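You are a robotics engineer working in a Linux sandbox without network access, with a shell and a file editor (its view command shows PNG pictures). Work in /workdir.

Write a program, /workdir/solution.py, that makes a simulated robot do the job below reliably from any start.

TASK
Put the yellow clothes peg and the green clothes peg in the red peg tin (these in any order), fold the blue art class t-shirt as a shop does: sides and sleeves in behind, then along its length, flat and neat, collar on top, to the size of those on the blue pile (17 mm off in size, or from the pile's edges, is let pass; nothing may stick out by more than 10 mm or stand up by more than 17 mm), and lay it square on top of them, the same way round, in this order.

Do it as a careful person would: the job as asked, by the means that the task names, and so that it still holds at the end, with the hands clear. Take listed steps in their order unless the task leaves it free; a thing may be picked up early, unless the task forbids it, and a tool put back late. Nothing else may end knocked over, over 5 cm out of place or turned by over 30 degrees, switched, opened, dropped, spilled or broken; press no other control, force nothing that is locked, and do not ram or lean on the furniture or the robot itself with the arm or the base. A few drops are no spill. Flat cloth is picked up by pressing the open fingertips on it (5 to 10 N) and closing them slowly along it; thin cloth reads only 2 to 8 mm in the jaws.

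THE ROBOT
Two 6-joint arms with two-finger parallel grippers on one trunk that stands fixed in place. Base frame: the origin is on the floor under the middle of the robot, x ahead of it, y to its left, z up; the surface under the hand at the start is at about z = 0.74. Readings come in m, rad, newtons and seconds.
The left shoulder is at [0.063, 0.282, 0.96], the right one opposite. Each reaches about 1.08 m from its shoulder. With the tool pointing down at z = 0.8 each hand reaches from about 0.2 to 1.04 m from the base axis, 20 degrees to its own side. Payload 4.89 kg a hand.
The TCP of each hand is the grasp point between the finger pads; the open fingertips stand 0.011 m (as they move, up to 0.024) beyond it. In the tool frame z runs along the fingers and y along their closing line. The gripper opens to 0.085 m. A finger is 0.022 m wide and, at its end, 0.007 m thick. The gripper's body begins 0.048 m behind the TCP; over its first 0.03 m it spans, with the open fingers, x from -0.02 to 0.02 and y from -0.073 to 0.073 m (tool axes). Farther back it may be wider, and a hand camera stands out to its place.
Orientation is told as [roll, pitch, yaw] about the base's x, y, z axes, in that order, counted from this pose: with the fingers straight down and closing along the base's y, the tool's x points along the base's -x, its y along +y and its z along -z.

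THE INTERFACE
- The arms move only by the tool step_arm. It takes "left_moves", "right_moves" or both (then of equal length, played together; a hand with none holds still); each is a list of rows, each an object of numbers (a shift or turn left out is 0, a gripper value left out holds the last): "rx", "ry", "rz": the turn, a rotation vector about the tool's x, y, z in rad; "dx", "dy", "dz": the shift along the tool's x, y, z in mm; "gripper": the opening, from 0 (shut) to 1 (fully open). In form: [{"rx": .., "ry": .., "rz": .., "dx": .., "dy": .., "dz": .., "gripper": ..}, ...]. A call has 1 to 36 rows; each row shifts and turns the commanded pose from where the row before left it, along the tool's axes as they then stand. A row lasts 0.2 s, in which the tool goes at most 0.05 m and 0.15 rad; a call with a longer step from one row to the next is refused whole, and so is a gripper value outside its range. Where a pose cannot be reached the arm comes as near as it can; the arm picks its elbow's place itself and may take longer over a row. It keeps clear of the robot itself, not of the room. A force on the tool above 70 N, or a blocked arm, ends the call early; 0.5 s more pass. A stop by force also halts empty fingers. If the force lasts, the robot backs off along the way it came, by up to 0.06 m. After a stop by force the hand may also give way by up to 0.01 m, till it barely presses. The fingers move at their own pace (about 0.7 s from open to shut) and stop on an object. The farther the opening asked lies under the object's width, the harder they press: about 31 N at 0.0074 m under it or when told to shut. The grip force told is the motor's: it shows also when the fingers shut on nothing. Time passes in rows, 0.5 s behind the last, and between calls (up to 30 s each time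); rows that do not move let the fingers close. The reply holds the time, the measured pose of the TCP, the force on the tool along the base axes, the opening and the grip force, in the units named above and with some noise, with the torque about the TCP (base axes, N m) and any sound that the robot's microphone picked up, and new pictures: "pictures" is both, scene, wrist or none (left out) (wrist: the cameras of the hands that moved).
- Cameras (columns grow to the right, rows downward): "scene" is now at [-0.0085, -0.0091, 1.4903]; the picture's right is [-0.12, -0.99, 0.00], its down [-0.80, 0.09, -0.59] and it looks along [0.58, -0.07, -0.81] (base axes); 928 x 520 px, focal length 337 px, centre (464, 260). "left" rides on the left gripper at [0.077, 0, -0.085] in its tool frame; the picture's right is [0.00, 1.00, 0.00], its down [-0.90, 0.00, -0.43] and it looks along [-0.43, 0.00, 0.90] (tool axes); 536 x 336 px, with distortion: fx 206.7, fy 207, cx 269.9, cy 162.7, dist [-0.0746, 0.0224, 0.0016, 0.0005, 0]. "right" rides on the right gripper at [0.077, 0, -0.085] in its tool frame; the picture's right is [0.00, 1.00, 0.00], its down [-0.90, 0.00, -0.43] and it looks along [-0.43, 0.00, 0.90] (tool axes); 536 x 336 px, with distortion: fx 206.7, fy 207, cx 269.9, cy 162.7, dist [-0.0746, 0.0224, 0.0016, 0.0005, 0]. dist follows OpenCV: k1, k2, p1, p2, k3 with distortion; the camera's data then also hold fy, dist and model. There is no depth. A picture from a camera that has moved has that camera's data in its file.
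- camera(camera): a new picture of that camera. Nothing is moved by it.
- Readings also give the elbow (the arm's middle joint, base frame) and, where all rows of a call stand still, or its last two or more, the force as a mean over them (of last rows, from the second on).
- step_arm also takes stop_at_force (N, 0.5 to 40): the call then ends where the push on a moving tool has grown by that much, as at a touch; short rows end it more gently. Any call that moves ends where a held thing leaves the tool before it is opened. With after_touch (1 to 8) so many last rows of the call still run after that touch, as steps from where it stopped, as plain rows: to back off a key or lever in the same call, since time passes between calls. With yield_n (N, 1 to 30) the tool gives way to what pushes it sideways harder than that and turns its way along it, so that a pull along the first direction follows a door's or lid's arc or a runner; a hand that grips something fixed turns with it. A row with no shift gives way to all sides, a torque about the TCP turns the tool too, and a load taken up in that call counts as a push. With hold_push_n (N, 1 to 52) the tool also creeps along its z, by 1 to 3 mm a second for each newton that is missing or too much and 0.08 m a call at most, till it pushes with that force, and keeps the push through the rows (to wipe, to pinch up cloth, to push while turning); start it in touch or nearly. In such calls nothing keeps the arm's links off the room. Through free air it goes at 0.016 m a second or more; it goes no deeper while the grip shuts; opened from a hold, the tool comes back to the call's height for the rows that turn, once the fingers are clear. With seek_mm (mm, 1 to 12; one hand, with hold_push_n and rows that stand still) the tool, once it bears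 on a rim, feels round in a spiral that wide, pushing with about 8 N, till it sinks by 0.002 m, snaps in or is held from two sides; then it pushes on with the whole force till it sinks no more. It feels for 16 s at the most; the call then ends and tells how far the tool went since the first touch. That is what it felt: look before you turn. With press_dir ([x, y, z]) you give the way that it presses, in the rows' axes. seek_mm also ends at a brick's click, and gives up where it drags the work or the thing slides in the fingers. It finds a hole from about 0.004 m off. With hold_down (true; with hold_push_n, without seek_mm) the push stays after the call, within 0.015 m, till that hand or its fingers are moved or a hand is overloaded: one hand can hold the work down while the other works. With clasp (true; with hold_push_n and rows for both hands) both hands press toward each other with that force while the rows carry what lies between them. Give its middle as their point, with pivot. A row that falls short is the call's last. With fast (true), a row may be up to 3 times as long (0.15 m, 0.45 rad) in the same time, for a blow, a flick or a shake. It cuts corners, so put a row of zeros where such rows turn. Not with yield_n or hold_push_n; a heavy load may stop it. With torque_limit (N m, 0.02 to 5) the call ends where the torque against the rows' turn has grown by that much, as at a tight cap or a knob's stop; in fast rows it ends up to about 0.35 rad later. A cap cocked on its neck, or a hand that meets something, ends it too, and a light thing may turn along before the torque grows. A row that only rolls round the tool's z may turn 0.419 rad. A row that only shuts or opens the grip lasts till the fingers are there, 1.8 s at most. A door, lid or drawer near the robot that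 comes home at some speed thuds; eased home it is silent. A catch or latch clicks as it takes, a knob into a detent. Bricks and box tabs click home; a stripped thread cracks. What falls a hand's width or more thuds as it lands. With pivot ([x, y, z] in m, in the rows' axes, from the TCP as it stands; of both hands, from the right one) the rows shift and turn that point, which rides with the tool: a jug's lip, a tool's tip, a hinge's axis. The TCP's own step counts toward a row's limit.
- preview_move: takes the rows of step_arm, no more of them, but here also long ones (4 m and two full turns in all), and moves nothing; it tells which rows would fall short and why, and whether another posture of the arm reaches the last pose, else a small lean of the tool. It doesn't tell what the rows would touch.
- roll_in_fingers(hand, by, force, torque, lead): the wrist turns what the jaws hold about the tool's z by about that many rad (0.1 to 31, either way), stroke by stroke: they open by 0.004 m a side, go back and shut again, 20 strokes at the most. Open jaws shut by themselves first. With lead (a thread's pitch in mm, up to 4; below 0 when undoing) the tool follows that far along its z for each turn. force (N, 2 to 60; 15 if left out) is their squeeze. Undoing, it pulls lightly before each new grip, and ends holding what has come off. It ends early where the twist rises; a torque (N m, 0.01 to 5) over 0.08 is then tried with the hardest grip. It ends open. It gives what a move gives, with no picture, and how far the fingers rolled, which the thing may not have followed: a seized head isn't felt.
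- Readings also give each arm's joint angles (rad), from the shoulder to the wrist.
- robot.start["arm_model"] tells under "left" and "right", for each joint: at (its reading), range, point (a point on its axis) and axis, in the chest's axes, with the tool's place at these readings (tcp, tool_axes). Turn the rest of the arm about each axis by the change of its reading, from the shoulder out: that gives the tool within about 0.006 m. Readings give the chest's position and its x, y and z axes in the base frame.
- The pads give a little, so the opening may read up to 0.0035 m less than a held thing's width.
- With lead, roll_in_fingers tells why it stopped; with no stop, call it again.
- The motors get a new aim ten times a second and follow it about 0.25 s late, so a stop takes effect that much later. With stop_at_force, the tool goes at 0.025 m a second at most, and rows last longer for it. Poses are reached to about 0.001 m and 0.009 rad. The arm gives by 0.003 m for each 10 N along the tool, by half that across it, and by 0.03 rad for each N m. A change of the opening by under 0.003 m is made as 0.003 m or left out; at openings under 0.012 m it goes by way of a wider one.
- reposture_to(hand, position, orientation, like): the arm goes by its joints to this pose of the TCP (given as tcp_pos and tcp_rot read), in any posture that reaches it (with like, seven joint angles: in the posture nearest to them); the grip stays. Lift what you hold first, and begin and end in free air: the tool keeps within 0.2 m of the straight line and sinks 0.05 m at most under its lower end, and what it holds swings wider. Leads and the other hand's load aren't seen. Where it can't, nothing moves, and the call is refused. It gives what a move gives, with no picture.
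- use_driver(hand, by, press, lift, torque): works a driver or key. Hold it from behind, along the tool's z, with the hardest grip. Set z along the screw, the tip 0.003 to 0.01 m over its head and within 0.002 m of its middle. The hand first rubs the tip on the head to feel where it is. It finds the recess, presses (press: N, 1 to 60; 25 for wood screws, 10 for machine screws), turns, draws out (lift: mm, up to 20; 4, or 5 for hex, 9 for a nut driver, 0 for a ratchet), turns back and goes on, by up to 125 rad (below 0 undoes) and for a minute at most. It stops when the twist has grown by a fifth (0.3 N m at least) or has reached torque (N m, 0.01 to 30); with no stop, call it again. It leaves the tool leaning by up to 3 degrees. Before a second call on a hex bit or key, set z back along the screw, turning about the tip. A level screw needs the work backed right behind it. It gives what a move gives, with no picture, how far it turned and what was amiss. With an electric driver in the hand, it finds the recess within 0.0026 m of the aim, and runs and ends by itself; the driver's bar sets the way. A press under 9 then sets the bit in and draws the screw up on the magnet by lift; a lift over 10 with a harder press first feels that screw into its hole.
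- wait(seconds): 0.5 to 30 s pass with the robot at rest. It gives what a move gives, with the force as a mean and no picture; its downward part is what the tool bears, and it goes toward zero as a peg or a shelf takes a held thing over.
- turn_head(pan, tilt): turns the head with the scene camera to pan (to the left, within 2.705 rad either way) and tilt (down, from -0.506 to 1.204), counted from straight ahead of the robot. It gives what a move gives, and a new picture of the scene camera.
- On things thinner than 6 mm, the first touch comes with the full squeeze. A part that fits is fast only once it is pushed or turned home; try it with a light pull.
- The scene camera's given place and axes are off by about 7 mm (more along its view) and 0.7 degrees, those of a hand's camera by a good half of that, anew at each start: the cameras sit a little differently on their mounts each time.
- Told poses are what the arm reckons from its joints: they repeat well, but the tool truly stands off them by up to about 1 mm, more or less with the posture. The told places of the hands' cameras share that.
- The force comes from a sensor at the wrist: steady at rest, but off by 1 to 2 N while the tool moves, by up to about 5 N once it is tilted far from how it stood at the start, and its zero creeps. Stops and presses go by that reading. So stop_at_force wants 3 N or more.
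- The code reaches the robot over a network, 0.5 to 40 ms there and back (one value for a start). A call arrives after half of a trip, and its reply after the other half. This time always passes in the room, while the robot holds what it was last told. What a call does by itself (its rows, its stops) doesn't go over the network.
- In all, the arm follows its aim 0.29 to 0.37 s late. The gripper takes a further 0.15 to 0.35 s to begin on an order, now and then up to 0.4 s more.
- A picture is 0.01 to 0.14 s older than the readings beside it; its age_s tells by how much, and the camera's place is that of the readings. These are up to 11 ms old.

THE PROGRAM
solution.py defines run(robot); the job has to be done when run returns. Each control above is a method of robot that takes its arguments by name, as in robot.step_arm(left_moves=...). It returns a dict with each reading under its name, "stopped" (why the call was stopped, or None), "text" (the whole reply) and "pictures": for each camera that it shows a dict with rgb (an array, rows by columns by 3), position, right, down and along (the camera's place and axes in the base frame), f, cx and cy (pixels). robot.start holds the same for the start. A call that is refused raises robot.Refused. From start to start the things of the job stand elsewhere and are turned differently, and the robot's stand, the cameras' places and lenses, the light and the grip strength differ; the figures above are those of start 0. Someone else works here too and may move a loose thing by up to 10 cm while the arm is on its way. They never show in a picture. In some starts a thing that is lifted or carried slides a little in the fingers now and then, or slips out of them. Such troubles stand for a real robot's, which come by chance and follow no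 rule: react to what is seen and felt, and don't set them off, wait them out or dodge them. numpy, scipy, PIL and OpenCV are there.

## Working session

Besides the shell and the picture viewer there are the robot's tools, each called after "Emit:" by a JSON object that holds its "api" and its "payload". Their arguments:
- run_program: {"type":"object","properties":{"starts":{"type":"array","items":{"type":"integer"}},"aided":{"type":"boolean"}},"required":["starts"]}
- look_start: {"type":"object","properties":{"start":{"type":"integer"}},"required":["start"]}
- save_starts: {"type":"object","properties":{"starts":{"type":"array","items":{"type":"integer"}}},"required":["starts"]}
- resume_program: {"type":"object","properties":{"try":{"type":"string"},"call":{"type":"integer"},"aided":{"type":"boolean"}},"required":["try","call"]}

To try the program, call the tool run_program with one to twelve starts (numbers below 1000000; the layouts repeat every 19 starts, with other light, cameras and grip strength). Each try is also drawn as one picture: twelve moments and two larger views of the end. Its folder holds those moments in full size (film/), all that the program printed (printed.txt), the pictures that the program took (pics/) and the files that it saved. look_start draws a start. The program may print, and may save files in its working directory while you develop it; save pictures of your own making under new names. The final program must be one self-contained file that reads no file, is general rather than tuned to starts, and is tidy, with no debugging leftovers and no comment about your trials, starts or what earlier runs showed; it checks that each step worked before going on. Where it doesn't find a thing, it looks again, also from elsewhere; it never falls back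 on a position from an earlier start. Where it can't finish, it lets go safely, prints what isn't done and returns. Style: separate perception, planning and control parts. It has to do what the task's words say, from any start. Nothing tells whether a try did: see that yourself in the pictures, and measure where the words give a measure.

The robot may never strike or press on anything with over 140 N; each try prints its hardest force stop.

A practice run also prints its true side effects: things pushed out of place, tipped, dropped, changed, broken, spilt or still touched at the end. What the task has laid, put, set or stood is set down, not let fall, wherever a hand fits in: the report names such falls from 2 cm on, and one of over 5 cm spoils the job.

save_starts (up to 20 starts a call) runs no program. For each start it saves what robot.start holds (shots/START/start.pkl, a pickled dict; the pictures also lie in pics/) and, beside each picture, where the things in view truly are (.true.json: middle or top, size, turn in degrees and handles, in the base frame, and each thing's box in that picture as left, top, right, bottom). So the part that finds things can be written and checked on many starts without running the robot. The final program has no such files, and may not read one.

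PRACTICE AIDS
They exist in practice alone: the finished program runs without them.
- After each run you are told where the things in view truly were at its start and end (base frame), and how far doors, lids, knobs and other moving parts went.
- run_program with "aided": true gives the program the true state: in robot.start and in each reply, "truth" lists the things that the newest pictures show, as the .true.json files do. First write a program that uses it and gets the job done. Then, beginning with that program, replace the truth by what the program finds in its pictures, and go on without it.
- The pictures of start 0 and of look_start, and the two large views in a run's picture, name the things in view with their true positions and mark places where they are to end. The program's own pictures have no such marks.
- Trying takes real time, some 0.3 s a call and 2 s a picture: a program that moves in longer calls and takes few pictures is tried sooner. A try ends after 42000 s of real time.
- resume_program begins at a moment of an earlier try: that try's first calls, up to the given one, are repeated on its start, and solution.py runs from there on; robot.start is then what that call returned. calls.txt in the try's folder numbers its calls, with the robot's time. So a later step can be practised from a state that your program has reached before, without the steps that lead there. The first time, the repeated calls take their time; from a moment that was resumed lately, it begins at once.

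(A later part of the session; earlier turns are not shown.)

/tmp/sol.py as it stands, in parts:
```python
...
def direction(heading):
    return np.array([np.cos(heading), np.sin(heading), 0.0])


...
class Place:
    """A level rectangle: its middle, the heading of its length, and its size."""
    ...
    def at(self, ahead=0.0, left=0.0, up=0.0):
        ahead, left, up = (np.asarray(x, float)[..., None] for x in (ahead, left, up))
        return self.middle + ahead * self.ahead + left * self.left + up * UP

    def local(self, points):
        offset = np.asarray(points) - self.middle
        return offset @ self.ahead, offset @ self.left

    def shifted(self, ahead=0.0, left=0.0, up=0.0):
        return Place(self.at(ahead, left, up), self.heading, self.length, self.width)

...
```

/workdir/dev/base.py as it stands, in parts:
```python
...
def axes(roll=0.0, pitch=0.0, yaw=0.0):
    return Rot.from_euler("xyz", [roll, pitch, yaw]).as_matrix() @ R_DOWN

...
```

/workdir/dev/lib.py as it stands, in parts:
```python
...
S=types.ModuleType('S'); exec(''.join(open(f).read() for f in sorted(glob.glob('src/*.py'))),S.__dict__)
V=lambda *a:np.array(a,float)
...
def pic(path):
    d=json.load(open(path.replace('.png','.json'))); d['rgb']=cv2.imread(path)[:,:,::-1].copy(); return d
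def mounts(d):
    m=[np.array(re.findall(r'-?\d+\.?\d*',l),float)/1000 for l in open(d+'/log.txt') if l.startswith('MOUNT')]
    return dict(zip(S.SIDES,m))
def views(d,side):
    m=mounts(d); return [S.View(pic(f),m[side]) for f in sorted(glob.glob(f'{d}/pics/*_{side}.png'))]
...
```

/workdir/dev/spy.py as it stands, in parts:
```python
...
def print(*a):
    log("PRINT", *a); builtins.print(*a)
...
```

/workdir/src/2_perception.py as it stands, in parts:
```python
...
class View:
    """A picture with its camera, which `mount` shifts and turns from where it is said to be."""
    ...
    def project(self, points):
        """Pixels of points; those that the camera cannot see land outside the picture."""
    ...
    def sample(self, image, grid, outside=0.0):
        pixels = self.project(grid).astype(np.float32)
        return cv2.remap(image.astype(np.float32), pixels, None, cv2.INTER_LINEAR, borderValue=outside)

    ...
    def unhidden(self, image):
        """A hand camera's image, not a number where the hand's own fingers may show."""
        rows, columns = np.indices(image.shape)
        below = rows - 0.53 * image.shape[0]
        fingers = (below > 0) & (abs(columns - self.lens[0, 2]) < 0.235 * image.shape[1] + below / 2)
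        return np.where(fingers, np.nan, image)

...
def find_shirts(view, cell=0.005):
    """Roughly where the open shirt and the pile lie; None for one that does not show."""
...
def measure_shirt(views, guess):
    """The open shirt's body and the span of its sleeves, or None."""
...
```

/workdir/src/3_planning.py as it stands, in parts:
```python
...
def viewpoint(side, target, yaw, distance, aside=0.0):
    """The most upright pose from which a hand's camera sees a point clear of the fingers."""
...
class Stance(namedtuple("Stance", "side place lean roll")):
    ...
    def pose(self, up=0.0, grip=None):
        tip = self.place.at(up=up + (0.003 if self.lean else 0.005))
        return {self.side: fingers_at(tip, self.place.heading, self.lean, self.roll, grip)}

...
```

```bash
cd /workdir && cat src/5_job.py; cat dev/spy.py dev/m_full.py dev/build.sh dev/lib.py dev/rep2.py
```

```text
# ======================================================================================
# The job
# ======================================================================================

PEGS = ("yellow", "green")


class Job:
    """The steps of the job, with what is known of the things on the table."""

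    def __init__(self, robot):
        self.arms = Arms(robot)
        self.shirt = self.pile = self.tin = None
        self.footprints = []

    # ---- Finding things

    def search(self, finder, name):
        for view in self.arms.lookouts():
            place = finder(view)
            if place:
                return place
        raise Trouble(f"the {name} is nowhere to be seen")

    def locate(self, name, guess, finder, measurer):
        """Measure a thing where it is thought to be, and search for it if it is not there."""
        for _ in range(3):
            found = measurer(guess or self.search(finder, name))
            if found:
                return found
            guess = None
        raise Trouble(f"the {name} cannot be made out")

    def locate_shirt(self, guess):
        def measurer(body):
            body = Place((*body.middle[:2], TABLE + CLOTH), body.heading, body.length, body.width)
            return measure_shirt([self.arms.look(side, body.at(0.13 * SIGN[side]), body.heading, 0.36) for side in SIDES], body)

        self.shirt = self.locate("open t-shirt", guess, lambda view: find_shirts(view)[0], measurer)
        self.footprints += self.shirt.places()

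    def locate_pile(self, guess):
        def measurer(pile):
            return measure_pile([self.arms.look("right", pile.middle, pile.heading + np.pi / 2, 0.36, aside)
                                 for aside in (0.06, -0.06)], pile)

        self.pile = self.locate("pile", guess, lambda view: find_shirts(view)[1], measurer)
        self.footprints.append(self.pile)

    def look_into_tin(self):
        """Find the tin anew; tells where in it each peg lies, or None."""
        def measurer(tin):
            view = self.arms.look("right", tin.middle, tin.heading + np.pi / 2, 0.24)
            tin = find_tin(view)
            return tin and (tin, {colour: peg_in_tin(view, colour, tin) for colour in PEGS})

        self.tin, pegs = self.locate("tin", self.tin, find_tin, measurer)
        self.footprints.append(self.tin)
        return pegs

    def survey(self):
        """Find the shirt and the pile, and calibrate the hands' cameras on the shirt's print."""
        body = self.search(lambda view: find_shirts(view)[0], "open t-shirt")
        pattern = Place(body.at(0.08, up=CLOTH), body.heading, 0.2, 0.24)
        for side in SIDES:
            outward = heading_of(pattern.middle - ARM_BASE[side])
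            views = [self.arms.look(side, pattern.middle, outward + deg(yaw), distance, aside)
                     for yaw, distance, aside in ((-80, 0.34, 0.08), (0, 0.24, 0.0), (80, 0.34, 0.08))]
            self.arms.mounts[side] = calibrate([view.picture for view in views], pattern)
        self.locate_shirt(body)
        self.locate_pile(None)

    def table(self):
        """The part of the table that things have been seen to lie on."""
        known = bounds(np.vstack([place.rim() for place in self.footprints]), 0.0)
        return known.shifted(up=TABLE - known.middle[2])

    def resting(self, peg):
        """A peg's place, at the height of whatever it lies on."""
        beneath = [thing.middle[2] for thing in (self.pile, *self.shirt.places()) if thing.distance(peg.middle) < 0]
        return peg.shifted(up=max([TABLE] + beneath) - peg.middle[2])

    # ---- The pegs

    def pick_peg(self, side, colour, peg):
        """Take a peg, checking its place on the way down.  Gives the stance, or None if it fails."""
        arms, stance = self.arms, stance_at(side, peg)
        if stance is None:
            return None
        arms.travel(stance.pose(0.11, PEG_OPENING))
        for look in range(6):
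            seen = find_peg(arms.view(side), colour, stance.place.middle[2] + PEG_HEIGHT * 0.8)
            if seen is None:
                return None
            error, stance = seen.apart(stance.place), stance.moved_to(self.resting(seen))
            if slack(stance.pose(0.03)) < 0:
                return None
            arms.move([stance.pose(0.03 if error < 0.03 else 0.07)])
            if look and error < 0.004:
                break
        if arms.lower(stance.pose()) < 0.006:
            arms.set_grip(0.0, side)
            if arms.held(side) > HOLDS_PEG:
                return stance
        arms.set_grip(PEG_OPENING, side)
        return None

    def carry_peg(self, stance):
        """Bring the held peg to above a stance; tells whether it is still in the hand."""
        arms = self.arms
        for _ in range(3):
            arrived = arms.play(carrying_path(arms.poses(), stance, [self.pile, self.tin]))
            arms.pause()
            if arms.held(stance.side) < HOLDS_PEG:
                arms.set_grip(PEG_OPENING, stance.side)
                return False
            if arrived:
                return True
        raise Trouble("the way of the peg is blocked")

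    def release_peg(self, side):
        arms = self.arms
        arms.set_grip(max(arms.held(side) + 0.0065, 0.02), side)
        arms.move([raised(arms.poses([side]), 0.06)], 0.02)

    def relay_peg(self, colour, peg, others):
        """Have the left hand set a peg within reach of the right.  Gives its new place, or None."""
        hold = self.pick_peg("left", colour, peg)
        if hold is None:
            return None
        stance = relay_stance(hold, self.table(), [self.pile, self.tin, *self.shirt.places(), *others], self.tin)
        if not self.carry_peg(stance):
            return None
        self.arms.lower(stance.pose())
        self.release_peg("left")
        return stance.place

    def set_peg_in_tin(self, colour, hold, in_tin):
        """Lower the held peg into the tin, where the fingers clear its walls, and set it to one side."""
        arms = self.arms
        for _ in range(4):
            others = [spot for other, spot in in_tin.items() if other != colour and spot is not None]
            aside = -np.sign(self.tin.local(others[0])[1]) if others else 1.0
            entry_height, final_height = (PEG_HEIGHT + 0.002, PEG_HEIGHT - 0.005) if others else (0.004, 0.0)
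            entry = tin_stance(hold, self.tin, aside * 0.003)
            if not self.carry_peg(entry):
                return
            view = arms.view("right")
            if tin_is_there(view, self.tin):
                height = arms.poses()["right"].tcp[2] - entry.pose()["right"].tcp[2] + entry.place.middle[2]
                peg = find_peg(view, colour, height + PEG_HEIGHT)
                slid = self.tin.local(peg.middle)[0] if peg else 0.0
                entry = entry.moved_to(Place(entry.place.middle - slid * self.tin.ahead, self.tin.heading))
                slot = entry.moved_to(Place(entry.place.middle + aside * 0.0065 * self.tin.left, self.tin.heading))
                if arms.lower(entry.pose(entry_height)) < 0.007:
                    arms.move([slot.pose(entry_height + 0.001)], 0.004)
                    arms.lower(slot.pose(final_height))
                    self.release_peg("right")
                    return
            in_tin = self.look_into_tin()
        raise Trouble("the peg does not go into the tin")

    def put_pegs_away(self):
        for _ in range(10):
            in_tin = self.look_into_tin()
            loose = {colour: self.resting(self.search(lambda view: find_peg(view, colour), f"{colour} peg"))
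                     for colour in PEGS if in_tin[colour] is None}
            if not loose:
                return
            self.footprints += loose.values()
            colour = min(loose, key=lambda colour: np.linalg.norm(loose[colour].middle - ARM_BASE["right"]))
            peg = loose.pop(colour)
            if stance_at("right", peg.shifted(0.02)) is None or stance_at("right", peg.shifted(-0.02)) is None:
                peg = self.relay_peg(colour, peg, loose.values())
            hold = peg and self.pick_peg("right", colour, peg)
            if hold:
                self.set_peg_in_tin(colour, hold, in_tin)
        raise Trouble("the pegs cannot be got into the tin")

    # ---- The t-shirt

    def pinch(self, fold, least):
        """Pinch up the cloth for a fold; if a hand gets too little, let go again and tell so."""
        arms, poses = self.arms, fold.pinch()
        arms.move([raised(poses, 0.02)])
        arms.move([poses], 0.008)
        arms.pinch_cloth(fold.OPENING)
        if arms.held(*SIDES) > least:
            return True
        arms.set_grip(fold.OPENING, *SIDES)
        return False

    def move_cloth(self, goals, step):
        self.arms.move(goals, step)
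        if self.arms.held(*SIDES) < HOLDS_CLOTH:
            raise Trouble("the t-shirt slipped out of a hand")

    def fold_sides(self):
        """Fold the sides and sleeves in behind; gives the place where the strip should lie."""
        for _ in range(3):
            self.locate_shirt(self.shirt.body)
            fold = SideFold(self.shirt, self.pile.width - 0.007)
            strip = place_strip(fold, self.table(), self.pile, [self.pile, self.tin])
            self.arms.travel(raised(fold.pinch(), 0.09, fold.OPENING))
            if shirt_is_there(self.arms.view("right"), self.shirt.body) and self.pinch(fold, HOLDS_CLOTH):
                self.move_cloth(fold.lift(strip), 0.04)
                self.move_cloth(fold.lay(strip), 0.023)
                self.arms.move(fold.leave(strip), 0.035)
                return strip
        raise Trouble("the open t-shirt cannot be pinched up")

    def locate_strip(self, guess):
        guess = guess.shifted(up=TABLE + 2 * CLOTH - guess.middle[2])
        for side in ("right", "left"):
            strip = measure_cloth([self.arms.look(side, guess.middle, guess.heading + np.pi / 2, 0.38)], guess, 0.03)
            if strip:
                return strip
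        raise Trouble("the sides of the t-shirt did not fold in straight")

    def fold_onto_pile(self, strip):
        """Fold the strip along its length while laying it on the pile."""
        for wider in (0.0, 0.005, 0.01):
            self.locate_pile(self.pile)
            strip = self.locate_strip(strip)
            fold = LengthFold(strip, self.pile, wider)
            self.arms.travel(raised(fold.pinch(), 0.11, fold.OPENING))
            if self.pinch(fold, 0.005):
                self.move_cloth(fold.lift(), 0.035)
                self.move_cloth(fold.carry(), 0.04)
                self.move_cloth(fold.lay(), 0.022)
                self.arms.move(fold.leave(), 0.02)
                return
        raise Trouble("the layers of the t-shirt cannot be pinched up together")

    def pat_flat(self):
        path = patting_path(self.pile)
        self.arms.travel(raised(path[0], 0.06, 0.03))
        self.arms.move(path)

    def fold_shirt(self):
        self.fold_onto_pile(self.fold_sides())
        self.pat_flat()


def run(robot):
    job = Job(robot)
    to_do = {"put the pegs in the tin": job.put_pegs_away, "fold the t-shirt and lay it on the pile": job.fold_shirt}
    try:
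        job.survey()
        for name, step in list(to_do.items()):
            step()
            del to_do[name]
        job.arms.travel({})
        print("Done: the pegs are in the tin and the t-shirt lies folded on the pile.")
    except (Trouble, robot.Refused) as trouble:
        print(f"Stopped, as {trouble}.  Not done: {'; '.join(to_do) or 'take the hands away'}.")
        try:
            job.arms.let_go()
        except (Trouble, robot.Refused) as further:
            print(f"The hands could not be taken away, as {further}.")


# ---------------- dev spy
import builtins, sys, time, traceback
T0 = time.time(); TRUTH = {}; CALLS = [0]
def log(*a):
    with open("log.txt", "a") as f: builtins.print(*a, file=f)
def print(*a):
    log("PRINT", *a); builtins.print(*a)
def note(reply):
    for t in reply.get("truth") or []:
        key = t["name"]
        if key.startswith("folded"): key = "pile" if t["centre"][2] > 0.76 else "lower"
        TRUTH[key] = t
class Spy:
    def __init__(s, robot):
        s._r = robot; s.start = robot.start; s.Refused = robot.Refused; note(robot.start)
    def __getattr__(s, name):
        def call(**k):
            r = getattr(s._r, name)(**k); CALLS[0] += 1; note(r)
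            if name == "step_arm":
                who = [f.name for f in traceback.extract_stack()[:-1] if f.name not in ("send", "play", "follow", "call", "run", "wrapped", "<module>", "main")][-2:]
                sides = [h for h in SIDES if k.get(h + "_moves")]
                log(f"  #{CALLS[0]} t={r['clock']:.1f} real={time.time()-T0:.0f}", "/".join(who), len(k[sides[0] + "_moves"]),
                    *[f"{h[0]} {r[h+'_tcp_pos']} F{r[h+'_contact_force']} w{r[h+'_grip_width']}" for h in sides], "STOP " + r["stopped"][:90] if r["stopped"] else "",
                    *["NOTE " + l[:150] for l in r["text"].split("\n") if ("row" in l or "sound" in l or "heard" in l) and not l.startswith("stopped")])
            return r
        return call
def true_place(key):
    t = TRUTH.get(key)
    if t is None: return None
    if "own_corners" in t:
        oc = np.array(t["own_corners"]); hem = (oc[0] + oc[1]) / 2; h = heading_of(np.array(t["neck"]) - hem)
        return Place(hem + 0.224 * direction(h), h, 0.448, 0.332)
    if key == "pile": return Place((*t["centre"][:2], t["foot_top_z"][1]), deg(t["yaw"] + 90), 0.229, 0.189)
    return Place((*t["centre"][:2], t["foot_top_z"][1]), deg(t["yaw"]), *t["size"][:2])
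def compare(tag, est, key):
    t = true_place(key)
    if est is None or t is None: return log("EST", tag, "none" if est is None else np.round(est.middle, 3)), 
    a, b = t.local(est.middle)
    log("EST", tag, "da %.1f db %.1f dz %.1f dh %.1f L %.1f W %.1f" % (1000 * a, 1000 * b, 1000 * (est.middle - t.middle)[2], (np.degrees(est.heading - t.heading) + 90) % 180 - 90, 1000 * est.length, 1000 * est.width))
SHIRT = "blue art class t-shirt"
def rel(tag, place):
    c = TRUTH.get(SHIRT)
    if not c: return
    f = lambda q: " ".join("(%d,%d,%d)" % (*(1000 * x for x in place.local(p)), 1000 * (p - place.middle)[2]) for p in np.array(q))
    log("REL", tag, "corners", f(c["corners"]), "own", f(c["own_corners"]), "neck", f([c["neck"]]), "mid", f([c["centre"]]), "top %d" % (1000 * (c["top_z"] - place.middle[2])))
def wrap(owner, name, after):
    get, put = (owner.__getitem__, owner.__setitem__) if isinstance(owner, dict) else (lambda n: getattr(owner, n), lambda n, v: setattr(owner, n, v))
    original = get(name)
    def wrapped(*a, **k):
        r = original(*a, **k); after(r, *a); return r
    put(name, wrapped)
G = globals(); kind = lambda v: "wrist" if "dist" in v.picture else "scene"
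wrap(G, "calibrate", lambda r, *a: log("MOUNT", np.round(r * 1000, 1)))
wrap(G, "track_pattern", lambda r, *a: log("TRACKS", len(r)))
wrap(G, "measure_shirt", lambda r, *a: (compare("shirt", r and r.body, SHIRT), log("    sleeves", r and round(r.sleeves, 4))))
wrap(G, "measure_pile", lambda r, *a: (compare("pile", r, "pile"), r and log("PILE", r.middle.round(4).tolist(), round(r.heading, 4), round(r.length, 4), round(r.width, 4))))
wrap(G, "find_tin", lambda r, v: compare("tin-" + kind(v), r, "red peg tin"))
wrap(G, "find_peg", lambda r, v, c, *a: compare(f"{c}-" + kind(v), r, c + " clothes peg"))
def in_tin(r, v, c, tin):
    t, p = TRUTH.get("red peg tin"), TRUTH.get(c + " clothes peg")
    log("INTIN", c, r is not None, p and t and (np.round(np.array(true_place("red peg tin").local(p["centre"])) * 1000), p["centre"][2], p["yaw"], p["tilt"]))
wrap(G, "peg_in_tin", in_tin)
wrap(Job, "locate_strip", lambda r, *a: (log("STRIP", r.middle.round(4).tolist(), round(r.heading, 4), round(r.length, 4), round(r.width, 4)), rel("strip", r)))
wrap(G, "tin_is_there", lambda r, *a: log("TINTHERE", r))
wrap(G, "shirt_is_there", lambda r, *a: log("SHIRTTHERE", r))
real_run = run
def inspect(job, tag):
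    pile = true_place("pile") or job.pile; arms = job.arms
    side = rotation(-deg(50) * pile.ahead) @ rotation((pile.heading - np.pi / 2) * UP) @ FINGERS_DOWN
    top = Pose(pile.at(up=0.19), rotation(pile.heading * UP) @ FINGERS_DOWN, WIDE_OPEN)
    arms.travel({"right": top, "left": Pose(pile.at(0, 0.3, 0.2), side, WIDE_OPEN)})
    arms.move([{"left": Pose(pile.at(0, 0.2, 0.055), side)}])
    import json
    for h in SIDES:
        v = arms.view(h); cv2.imwrite(f"z_{tag}_{h}.png", np.ascontiguousarray(v.rgb[:, :, ::-1]))
        p = dict(v.picture, position=v.position, right=v.axes[:, 0], down=v.axes[:, 1], along=v.axes[:, 2])
        json.dump({k: (x.tolist() if hasattr(x, "tolist") else x) for k, x in p.items() if k != "rgb"}, open(f"z_{tag}_{h}.json", "w"))
    log("pile", pile.middle.tolist(), pile.heading); rel(tag, pile)
    arms.move([{"left": Pose(pile.at(0, 0.3, 0.2), side)}])
def run(robot):
    try: main(Spy(robot))
    except Exception: log("CRASH", traceback.format_exc()); raise
def main(robot):
    wrap(Job, "move_cloth", lambda r, job, *a: rel("moved", true_place("pile")))
    pat = Job.pat_flat
    def pat_flat(job):
        inspect(job, "laid"); pat(job); inspect(job, "end")
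    Job.pat_flat = pat_flat
    real_run(robot)
#!/bin/bash
cd /workdir
if [ -z "$1" ]; then cat src/*.py > solution.py; else cat src/*.py dev/spy.py "$@" > solution.py; fi
python -c "import ast;ast.parse(open('solution.py').read())" && wc -l solution.py
import sys,glob,json,types,re,cv2,numpy as np
S=types.ModuleType('S'); exec(''.join(open(f).read() for f in sorted(glob.glob('src/*.py'))),S.__dict__)
V=lambda *a:np.array(a,float)
exec(open('dev/layouts.py').read()); L=layouts()
def pic(path):
    d=json.load(open(path.replace('.png','.json'))); d['rgb']=cv2.imread(path)[:,:,::-1].copy(); return d
def mounts(d):
    m=[np.array(re.findall(r'-?\d+\.?\d*',l),float)/1000 for l in open(d+'/log.txt') if l.startswith('MOUNT')]
    return dict(zip(S.SIDES,m))
def views(d,side):
    m=mounts(d); return [S.View(pic(f),m[side]) for f in sorted(glob.glob(f'{d}/pics/*_{side}.png'))]
def ortho(view,place,cell):
    g=S.chart(place,cell); return np.dstack([view.sample(view.rgb[...,k],g) for k in (2,1,0)])[::-1,::-1].astype(np.uint8).copy()
import sys,glob,re,os; sys.path.insert(0,'dev')
from viz import *
run=sys.argv[1]; tag=sys.argv[2] if len(sys.argv)>2 else 'end'
dirs=sorted(glob.glob(f'runs/{run}_start*'),key=lambda d:int(d.split('start')[1])); ims=[]
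for d in dirs:
    if not os.path.exists(d+f'/z_{tag}_right.png'): continue
    L=open(d+'/log.txt').read().split('\n')
    pl=[l for l in L if l.startswith('pile')][0]; m=re.findall(r'-?\d+\.\d+(?:e-?\d+)?',pl); o=(float(m[0]),float(m[1])); hp=float(m[3])
    im=top(load(d+f'/z_{tag}_right.png'),o,hp,-0.15,0.15,-0.14,0.14,0.795,0.0008,0)[:375,:350].copy()
    f=lambda a,b:(int((0.14-b)/0.0008),int((0.15-a)/0.0008))
    cv2.rectangle(im,f(0.1145,0.0945),f(-0.1145,-0.0945),(0,255,255),1)
    var=[l[8:] for l in L if l.startswith('variant')]
    cv2.putText(im,d.split('start')[1]+' '+(var[0][:44] if var else ''),(3,14),0,0.42,(0,0,255),1)
    s=cv2.imread(d+f'/z_{tag}_left.png')[70:220,95:445][::-1,::-1]
    ims.append(np.vstack([im,cv2.resize(s,(350,150),interpolation=cv2.INTER_CUBIC)]))
n=min(len(ims),5 if len(ims)<=10 else 6)
while len(ims)%n: ims.append(np.zeros_like(ims[0]))
cv2.imwrite('view/a.png',np.vstack([np.hstack(ims[i:i+n]) for i in range(0,len(ims),n)]))
```

```bash
cd /workdir && cat runs/016_start3/log.txt | head -60; ls runs/016_start3/pics | head -50; cat dev/mont.py
```

```text
  #1 t=2.9 real=2 lookouts/travel 11 l [0.55, 0.5501, 1.0302] F[0.1, -0.3, -0.3] w0.0851 r [0.5501, -0.55, 1.0297] F[0.2, 0.1, -0.2] w0.0851 
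  #3 t=8.6 real=6 look/travel 14 l [0.8334, 0.045, 0.9875] F[0.8, -0.7, -0.3] w0.0851 r [0.551, -0.5498, 1.0296] F[0.1, -0.1, -0.3] w0.0851 
  #6 t=13.5 real=10 look/travel 11 l [0.8454, 0.0932, 0.8977] F[-0.1, -0.4, 0.0] w0.0851 r [0.55, -0.5496, 1.0298] F[-0.1, -0.2, -0.3] w0.0851 
  #9 t=17.4 real=13 look/travel 11 l [0.7773, 0.2051, 0.9892] F[0.2, -0.3, -0.4] w0.0851 r [0.55, -0.5497, 1.0298] F[0.0, 0.0, 0.1] w0.0851 
TRACKS 42
MOUNT [-0.7 -0.3  4.   1.7 -0.3  0.3]
  #12 t=23.1 real=18 look/travel 15 l [0.5501, 0.5508, 1.0297] F[0.1, -0.2, -0.5] w0.0851 r [0.8426, 0.0694, 0.9774] F[-0.9, 0.4, -0.2] w0.0851 
  #15 t=27.9 real=21 look/travel 11 l [0.5501, 0.5499, 1.0297] F[0.2, -0.3, -0.3] w0.0851 r [0.8178, 0.1158, 0.9022] F[-0.2, 0.3, -0.4] w0.0851 
  #18 t=31.8 real=24 look/travel 11 l [0.5499, 0.5501, 1.0299] F[0.0, -0.2, -0.3] w0.0851 r [0.7093, 0.1328, 0.9885] F[0.7, -0.2, -0.6] w0.0851 
TRACKS 38
MOUNT [-1.8  1.9  0.8 -0.5  3.5  2.4]
  #21 t=38.3 real=29 look/travel 23 l [0.7948, 0.1056, 1.0104] F[0.2, -0.3, -0.7] w0.0851 r [0.5519, -0.5506, 1.0306] F[0.0, 0.1, 0.0] w0.0851 
  #24 t=44.6 real=33 look/travel 23 l [0.5503, 0.5509, 1.0314] F[-0.1, -0.2, 0.1] w0.0851 r [0.6649, 0.0926, 1.0098] F[0.1, -0.6, 0.2] w0.0851 
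EST shirt none
    sleeves None
  #27 t=49.1 real=37 lookouts/travel 14 l [0.5508, 0.5502, 1.0302] F[0.0, 0.0, -0.4] w0.0851 r [0.5503, -0.5502, 1.0315] F[-0.4, -0.1, 0.4] w0.0851 
  #29 t=56.4 real=42 look/travel 23 l [0.7967, 0.109, 1.0078] F[0.0, -0.3, -0.3] w0.0851 r [0.5514, -0.5499, 1.0292] F[0.3, 0.1, 0.1] w0.0851 
  #32 t=63.8 real=47 look/travel 23 l [0.5524, 0.5501, 1.032] F[0.2, -0.5, 0.0] w0.0851 r [0.6658, 0.0927, 1.0092] F[0.4, -0.3, 0.5] w0.0851 
EST shirt none
    sleeves None
  #35 t=68.4 real=51 lookouts/travel 14 l [0.5499, 0.55, 1.0306] F[-0.1, -0.2, 0.1] w0.0851 r [0.5501, -0.55, 1.0305] F[0.3, 0.3, -0.1] w0.0851 
  #37 t=74.9 real=56 look/travel 23 l [0.797, 0.1072, 1.0105] F[0.2, -0.8, -0.5] w0.0851 r [0.5499, -0.5501, 1.0306] F[0.4, 0.2, -0.2] w0.0851 
  #40 t=81.2 real=61 look/travel 23 l [0.5497, 0.5505, 1.0298] F[0.2, -0.2, -0.4] w0.0851 r [0.6652, 0.0936, 1.0111] F[0.3, -0.3, 0.6] w0.0851 
EST shirt none
    sleeves None
PRINT Stopped, as the open t-shirt cannot be made out.  Not done: put the pegs in the tin; fold the t-shirt and lay it on the pile.
  #43 t=85.7 real=64 let_go/travel 14 l [0.5499, 0.5501, 1.0298] F[0.2, -0.6, -0.3] w0.0851 r [0.5474, -0.5498, 1.0288] F[0.2, 0.0, -0.1] w0.0851 
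000_left.json
000_left.png
000_right.json
000_right.png
000_scene.json
000_scene.png
002_scene.json
002_scene.png
006_left.json
006_left.png
009_left.json
009_left.png
013_left.json
013_left.png
017_right.json
017_right.png
021_right.json
021_right.png
024_right.json
024_right.png
028_left.json
028_left.png
032_right.json
032_right.png
034_scene.json
034_scene.png
038_left.json
038_left.png
042_right.json
042_right.png
044_scene.json
044_scene.png
048_left.json
048_left.png
052_right.json
052_right.png
import sys, cv2, numpy as np
# usage: mont.py out cols scale file[:x0,y0,x1,y1] ...
out, cols, W = sys.argv[1], int(sys.argv[2]), int(sys.argv[3])
ims=[]
for a in sys.argv[4:]:
    f,_,c=a.partition(':')
    im=cv2.imread(f)
    if im is None: print('missing',f); continue
    if c:
        x0,y0,x1,y1=map(int,c.split(',')); im=im[y0:y1,x0:x1]
    im=cv2.resize(im,(W,int(im.shape[0]*W/im.shape[1])),interpolation=cv2.INTER_CUBIC if W>im.shape[1] else cv2.INTER_AREA)
    cv2.putText(im,f.split('/')[-1][:-4],(4,16),0,0.55,(0,0,255),2)
    ims.append(im)
rows=[]
for i in range(0,len(ims),cols):
    r=ims[i:i+cols]; H=max(x.shape[0] for x in r)
    r=[np.pad(x,((0,H-x.shape[0]),(0,0),(0,0))) for x in r]
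    r=np.hstack(r); rows.append(np.pad(r,((0,0),(0,cols*W-r.shape[1]),(0,0))))
cv2.imwrite(out,np.vstack(rows))
```

```bash
cd /workdir && python dev/mont.py view/a.png 3 536 runs/016_start3/pics/002_scene.png runs/016_start3/pics/028_left.png runs/016_start3/pics/032_right.png
```

```text
(no output)
```

View /workdir/view/a.png

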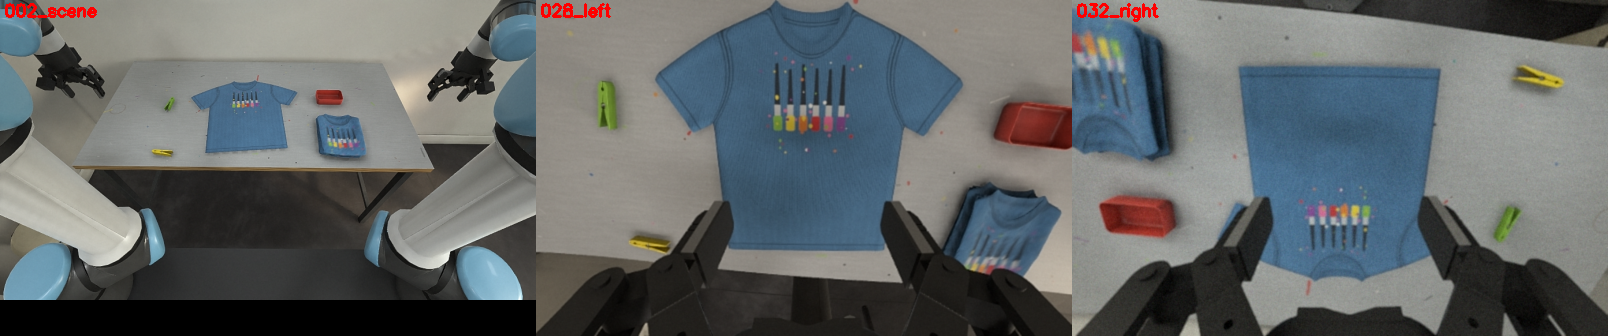

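```bash
cd /workdir && ls dev; grep -l variant dev/*.py; grep -h -B3 -A3 variant dev/m_*.py | head -40; cat dev/dry.py; cat dev/layouts.py; cat dev/edit.py
```

```text
base.py
build.sh
dry.py
e1.py
e10.py
e11.py
e2.py
e3.py
e4.py
e5.py
e6.py
e7.py
e8.py
e9.py
edit.py
fake.py
h2.py
harness.py
keys.py
kin.py
layouts.py
lib.py
m_full.py
m_pegs.py
mkkeys.py
mont.py
one.py
plan.py
pland.py
rep.py
rep2.py
spy.py
viz.py
dev/harness.py
dev/rep.py
dev/rep2.py
import sys,pickle,json,time,types
import numpy as np
from scipy.spatial.transform import Rotation as Rot
import glob
S=types.ModuleType('S'); exec(''.join(open(f).read() for f in sorted(glob.glob('src/*.py'))),S.__dict__)
V=lambda *a:np.array(a,float)
exec(open('dev/layouts.py').read()); L=layouts()
class Refused(Exception): pass
class Fake:
    Refused=Refused
    def __init__(s,n,jit=None):
        s.start=pickle.load(open(f'shots/{n}/start.pkl','rb')); s.L=l=L[n%19]
        s.P={k:S.Pose(np.array(s.start[k+'_tcp_pos']),Rot.from_euler('xyz',s.start[k+'_tcp_rot']).as_matrix()@S.FINGERS_DOWN) for k in S.SIDES}
        s.pegs={c:S.Place(l[c][0],l[c][1],0.08,0.021) for c in S.PEGS}; s.w=dict(left=.085,right=.085); s.hold={}; s.t=0; s.n=0; s.pics=0; s.out=[]; s.calls=[]
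        s.tin=S.Place(V(*l['tin'][:2],0.775),-np.pi/2,.12,.07)
        if jit is not None:
            r=np.random.default_rng(jit)
            for p in s.pegs.values(): p.middle[:2]+=r.uniform([-0.06,0],[0.07,0.07]); p.__init__(p.middle,r.uniform(-3,3),.08,.021)
    def state(s):
        d=dict(s.start,text='',clock=s.t,stopped=None)
        for h in S.SIDES:
            d[h+'_tcp_pos']=s.P[h].tcp.tolist(); d[h+'_tcp_rot']=Rot.from_matrix(s.P[h].axes@S.FINGERS_DOWN).as_euler('xyz').tolist(); d[h+'_grip_width']=s.w[h]
        return d
    def step_arm(s,left_moves=None,right_moves=None,**k):
        M=dict(left=left_moves,right=right_moves); n=len(left_moves or right_moves); m=9; assert 1<=n<=36; path=[]
        for i in range(n):
            for h in S.SIDES:
                if M[h]:
                    w=M[h][i]; p,R,_=s.P[h]; d=np.array([w.get(a,0) for a in('dx','dy','dz')])/1000; r=np.array([w.get(a,0) for a in('rx','ry','rz')])
                    assert np.linalg.norm(d)<0.0495 and np.linalg.norm(r)<0.145,(d,r)
                    s.P[h]=S.Pose(p+R@d,R@Rot.from_rotvec(r).as_matrix()); tip=s.P[h].tcp+0.024*s.P[h].axes[:,2]
                    if h in s.hold: s.pegs[s.hold[h]]=S.Place(tip,S.heading_of(s.P[h].axes[:,0]),.08,.021)
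                    if 'gripper' in w:
                        s.w[h]=w['gripper']*.085; s.hold.pop(h,None)
                        if w['gripper']==0:
                            s.w[h]=0.006
                            for c,pg in s.pegs.items():
                                if np.linalg.norm(pg.middle-tip)<0.02: s.hold[h]=c; s.w[h]=0.015
            m=min(m,S.slack(s.P)); path.append(dict(s.P))
        s.n+=1; s.t+=0.2*n+0.5; s.calls.append(path)
        if m<0.0: s.out.append(f'call {s.n} {sys._getframe(4).f_code.co_name}/{sys._getframe(5).f_code.co_name} {m:.3f}')
        return s.state()
    def wait(s,seconds): s.t+=seconds; return s.state()
    def camera(s,camera): s.pics+=1; return s.state()
    def turn_head(s,**k): s.pics+=1; return s.state()
def dry(n,jit=None,verbose=True):
    f=Fake(n,jit); l=f.L; info={}
    body=S.Place(l['hem']+0.224*S.direction(l['h0'])+0.004*S.UP,l['h0'],.448,.332); pile=S.Place(l['pile'],l['hp'],.229,.189)
    S.find_shirts=lambda v:(body,pile); S.measure_shirt=lambda v,g:S.Shirt(body,.256); S.measure_pile=lambda v,g:pile
    S.find_tin=lambda v:f.tin; S.find_peg=lambda v,c,h=0:f.pegs[c]; S.calibrate=lambda p,q:np.zeros(6)
    S.peg_in_tin=lambda v,c,t:(f.pegs[c].middle if t.distance(f.pegs[c].middle)<0 else None)
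    S.tin_is_there=S.shirt_is_there=lambda *a:True
    def mc(v,g,s): info['strip']=(g.middle[:2].round(2).tolist(),round(np.degrees(g.heading))); return g
    S.measure_cloth=mc; S.print=lambda *a:info.setdefault('end',a[0][:70])
    if not hasattr(S,'rs'): S.rs=S.relay_stance
    def rs(*a):
        r=S.rs(*a); info.setdefault('relay',[]).append(r.place.middle[:2].round(2).tolist()); return r
    S.relay_stance=rs
    t=time.time(); S.run(f)
    if verbose: print(n,'t=%.0f calls %d pics %d cpu %.0f'%(f.t,f.n,f.pics,time.time()-t),info,f.out)
    return f
if __name__=='__main__':
    for n in (map(int,sys.argv[1:]) if len(sys.argv)>1 else range(19)): dry(n)
import json
def layouts():
    out=[]
    for s in range(19):
        things={}
        for c in ['scene','left','right']:
            for th in json.load(open(f'shots/{s}/pics/000_{c}.true.json'))['things']:
                things[(th['name'],tuple(th.get('centre',th.get('top'))))]=th
        d={}
        for th in things.values():
            if 'own_corners' in th:
                oc=np.array(th['own_corners']); d['hem']=(oc[0]+oc[1])/2; d['hem'][2]=0.74; d['h0']=np.arctan2(*(np.array(th['neck'])-d['hem'])[[1,0]])
            elif th['name'].startswith('folded') and th['centre'][2]>0.76:
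                d['pile']=V(*th['centre'][:2],0.782); d['hp']=np.radians(th['yaw']+90)
            elif th['name']=='peg tin': d['tin']=V(*th['top'])
            elif 'peg' in th['name'] and 'clothes' in th['name']: d[th['name'].split()[0]]=(V(*th['centre']),np.radians(th['yaw']))
        out.append(d)
    return out
def sub(p,pairs):
    s=open(p).read()
    for a,b in pairs:
        if isinstance(a,tuple):
            i=s.index(a[0]); j=s.index(a[1],i); s=s[:i]+b+s[j:]
        else:
            assert s.count(a)==1,(a,s.count(a)); s=s.replace(a,b)
    open(p,'w').write(s)
```

```bash
cd /workdir && python dev/rep2.py 016 end
```

```text
(no output)
```

View /workdir/view/a.png

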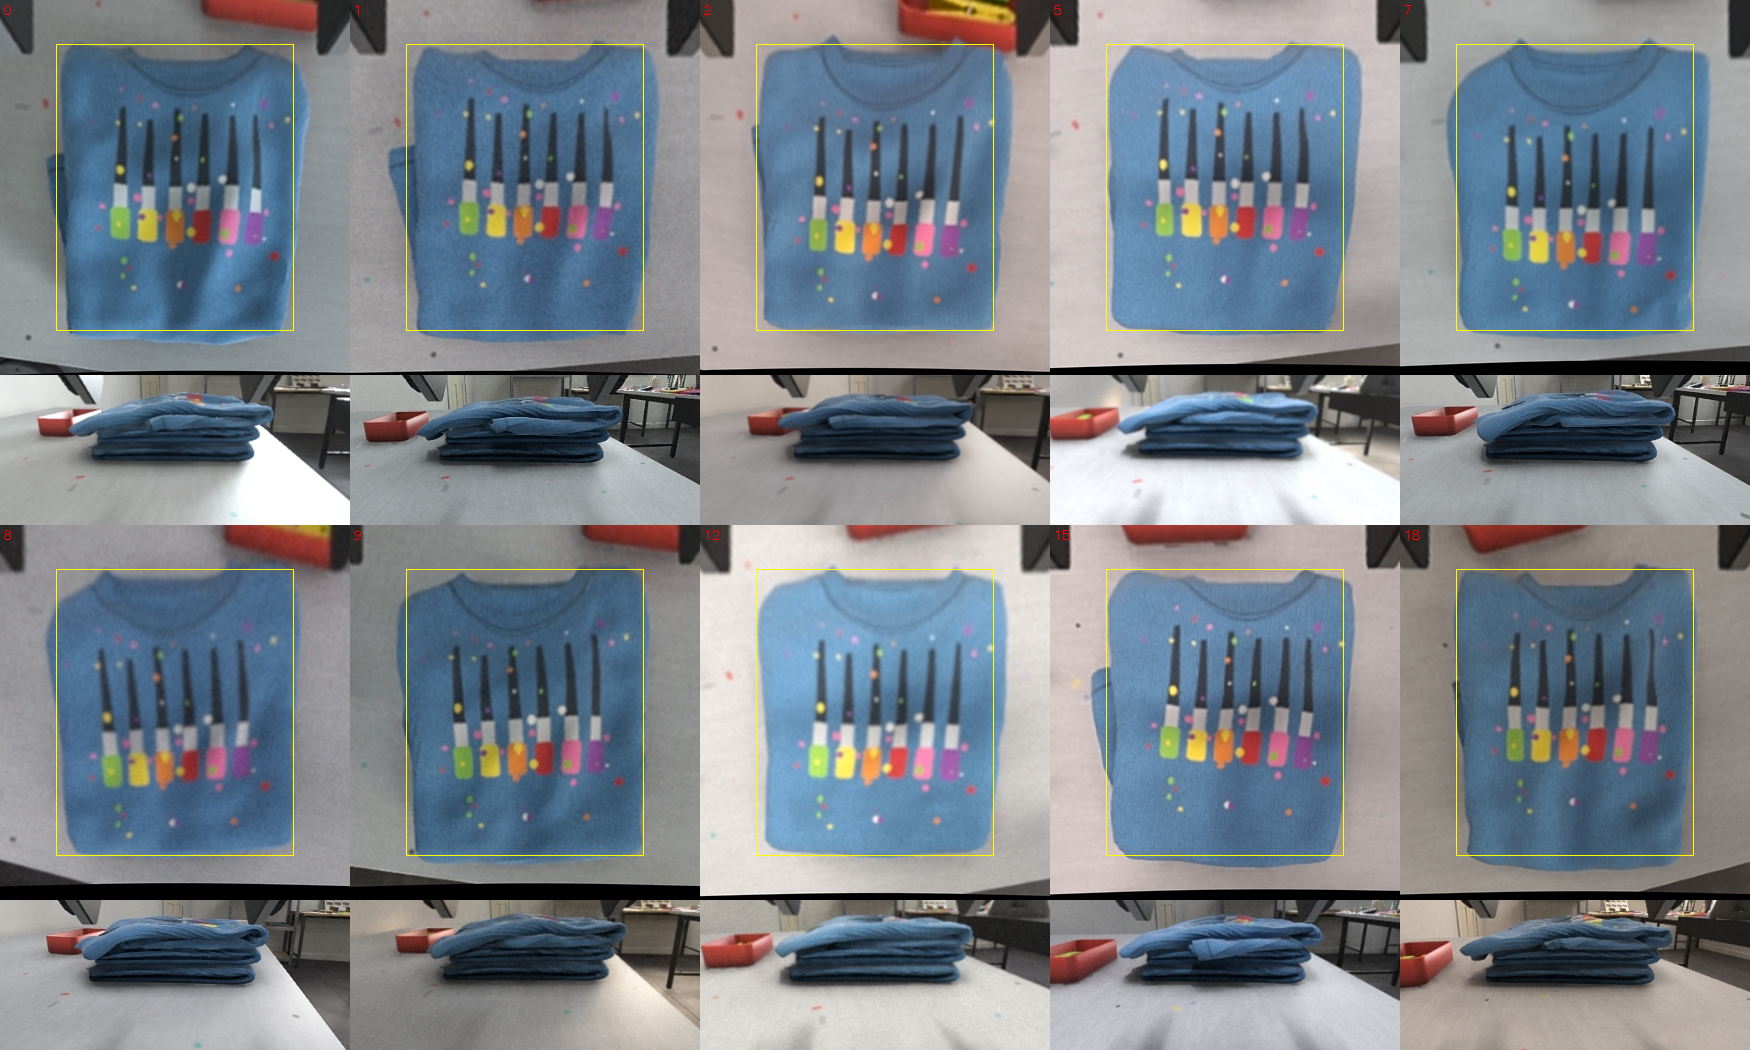

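```bash
cd /workdir && grep -n -B6 -A3 variant dev/harness.py | head -40; cat > /tmp/cov.py <<'E'
import sys; sys.path.insert(0,'dev')
from lib import *
base=pic('runs/016_start3/pics/028_left.png')
def fakeview(pose):
    A=pose.axes; p=dict(base,position=pose.tcp+A@S.HAND_CAMERA,right=A@V(0,1,0),down=A@V(-0.9026,0,-0.4305),along=A@V(-0.4305,0,0.9026)); return S.View(p)
def vis(v,pts): return np.isfinite(v.sample(v.unhidden(np.ones(v.rgb.shape[:2])),pts[None],np.nan))[0]
def seen(vs,g,out,m):
    return sum((vis(v,g+m*out)&vis(v,g-m*out)&vis(v,g)).astype(int) for v in vs)
for tl,tr,d in ((0.13,-0.13,0.36),(0.18,-0.15,0.38),(0.19,-0.17,0.4),(0.19,-0.17,0.44)):
  res=[]
  for n,l in enumerate(L):
    body=S.Place(l['hem']+0.224*S.direction(l['h0'])+0.004*S.UP,l['h0'],.448,.332); worst=np.ones(6)*9
    for da,db in((0,0),(.02,.02),(-.02,.02),(.02,-.02),(-.02,-.02)):
        g=body.shifted(da,db)
        try: vs=[fakeview(S.viewpoint(s,g.at(t),g.heading,d)) for s,t in(('left',tl),('right',tr))]
        except S.Trouble: worst*=0; continue
        al=np.linspace(-.42,.02,20)*.448; cu=np.linspace(.17,.32,30)*.448
        c=[seen(vs,body.at(-.224,np.linspace(-.38,.38,20)*.332),body.ahead,.02),seen(vs,body.at(al,.166),body.left,.02),seen(vs,body.at(al,-.166),body.left,.02),
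           seen(vs,body.at(.224,np.linspace(-.075,.075,50)),body.ahead,.02),seen(vs,body.at(cu,.25),body.left,.02),seen(vs,body.at(cu,-.25),body.left,.02)]
        worst=np.minimum(worst,[(x>0).mean() for x in c])
    res.append(worst)
  res=np.array(res); print(tl,tr,d,res.min(0).round(2),res.mean(0).round(2),[n for n in range(19) if res[n].min()<0.6])
E
python /tmp/cov.py
```

```text
1-
2-class Exp:
3:    def __init__(self, robot, variants):
4-        self.A = A = Arms(robot); self.robot = robot
5-        f = robot.start["pictures"]["scene"]["f"]
6:        self.P = variants.get(KEYS.get((round(f, 1), round(robot.start["left_tcp_pos"][0], 2))), {})
7:        print("variant", KEYS.get((round(f, 1), round(robot.start["left_tcp_pos"][0], 2))), self.P)
8-        c = A.cloth()
9-        oc = np.array(c["own_corners"]); self.hem = (oc[0] + oc[1]) / 2; self.hem[2] = TABLE
10-        self.h0 = np.arctan2(*(np.array(c["neck"]) - self.hem)[[1, 0]])
0.13 -0.13 0.36 [1. 1. 1. 1. 1. 1.] [1. 1. 1. 1. 1. 1.] []
0.18 -0.15 0.38 [1.   0.85 0.85 1.   1.   1.  ] [1.   0.87 0.87 1.   1.   1.  ] []
0.19 -0.17 0.4 [1.  0.8 0.8 1.  1.  1. ] [1.  0.8 0.8 1.  1.  1. ] []
0.19 -0.17 0.44 [1.  0.9 0.9 1.  1.  1. ] [1.   0.92 0.92 1.   1.   1.  ] []
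```

```bash
cd /workdir && cat > /tmp/d3.py <<'E'
import sys; sys.path.insert(0,'dev')
from lib import *
d='runs/016_start3'; m=mounts(d); l=L[3]
body=S.Place(l['hem']+0.224*S.direction(l['h0'])+0.004*S.UP,l['h0'],.448,.332)
g=S.find_shirts(S.View(pic(d+'/pics/002_scene.png')))[0]; print(body.local(g.middle),np.degrees(g.heading-body.heading))
vs=[S.View(pic(d+'/pics/028_left.png'),m['left']),S.View(pic(d+'/pics/032_right.png'),m['right'])]
for v in vs: print(v.lens.round(1).tolist(),v.rgb.shape,v.project(body.at(np.array([.13,.224,.25,-.13,-.224]))).round().tolist(),v.position,v.axes[:,2])
g=S.Place((*g.middle[:2],.744),g.heading,g.length,g.width)
oe=S.edge_points
def ep(*a):
    r=oe(*a); print(len(r)); return r
S.edge_points=ep
print(S.measure_shirt(vs,g))
E
python /tmp/d3.py
```

```text
(np.float64(-0.04630253378124956), np.float64(0.006173370184610348)) 1.044551059947759
[[206.7, 0.0, 269.9], [0.0, 207.0, 162.7], [0.0, 0.0, 1.0]] (336, 536, 3) [[274.0, 67.0], [275.0, 1.0], [276.0, -18.0], [271.0, 211.0], [270.0, 250.0]] [0.85850322 0.11317217 1.10099351] [-0.3007192  -0.03773926 -0.9530186 ]
[[206.7, 0.0, 269.9], [0.0, 207.0, 162.7], [0.0, 0.0, 1.0]] (336, 536, 3) [[266.0, 249.0], [266.0, 282.0], [266.0, 290.0], [267.0, 125.0], [268.0, 67.0]] [0.60202432 0.08451729 1.10390632] [ 0.29942237  0.0354298  -0.95343703]
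0
22
22
None
```

```bash
cd /workdir && cat > /tmp/d4.py <<'E'
import sys,os; sys.path.insert(0,'dev')
from lib import *
for d in sorted(glob.glob('runs/016_start*'),key=lambda d:int(d.split('start')[1])):
    n=int(d.split('start')[1]); m=mounts(d); l=L[n%19]
    body=S.Place(l['hem']+0.224*S.direction(l['h0'])+0.004*S.UP,l['h0'],.448,.332); pile=S.Place(l['pile'],l['hp'],.229,.189)
    f=lambda t,g:'None' if g is None else '(%d,%d,%d)'%(*(1000*np.array(t.local(g.middle))),np.degrees(g.heading-t.heading))
    g=S.find_shirts(S.View(pic(d+'/pics/002_scene.png'))); out=[n,'scene',f(body,g[0]),f(pile,g[1])]
    lv,rv=views(d,'left'),views(d,'right')
    out+=['shirt']+[f(body,S.find_shirts(v)[0]) for v in (lv[4],rv[4])]+['pile']+[f(pile,S.find_shirts(v)[1]) for v in rv[5:7]]
    print(*out)
E
python /tmp/d4.py
```

```text
0 scene (-7,5,0) (-9,8,4) shirt (-8,-4,0) (-8,0,0) pile (-3,0,-1) (-5,0,-1)
1 scene (-28,-1,0) (-23,-1,-1) shirt (-8,0,0) (-3,0,0) pile (-4,2,-1) (-6,1,-1)
2 scene (-1,-10,1) (4,-14,2) shirt (-4,0,1) (-4,0,1) pile (-4,0,2) (-1,1,2)
3 scene (-46,6,1) (-43,19,-3) shirt (-6,-2,1) (-6,-2,-1) pile (-4,19,-3) (0,24,-3)
5 scene (0,-4,1) (4,3,-1) shirt None None pile (-3,2,0) (-5,0,0)
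7 scene (15,0,0) (14,1,-1) shirt (-4,-2,0) (-4,-2,0) pile (-4,1,1) (-5,0,1)
8 scene (1,-5,0) (0,-1,-2) shirt (-3,-4,0) (-3,0,0) pile (-4,2,0) (-2,-1,0)
9 scene (-19,3,0) (-17,4,-1) shirt None None pile (-5,0,4) (-6,1,0)
12 scene (1,4,0) (-1,10,-2) shirt None (-9,-4,0) pile (0,0,-2) (-2,-2,-2)
15 scene (-3,0,0) (-3,3,-1) shirt (-8,0,0) (-3,0,0) pile (-3,2,-1) (-4,1,-1)
16 scene (-2,10,0) (0,16,-1) shirt (-3,0,0) (-3,0,0) pile (-1,3,-1) (-4,1,-1)
18 scene (6,-5,0) (1,1,0) shirt None None pile (-5,2,0) (-6,0,0)
```

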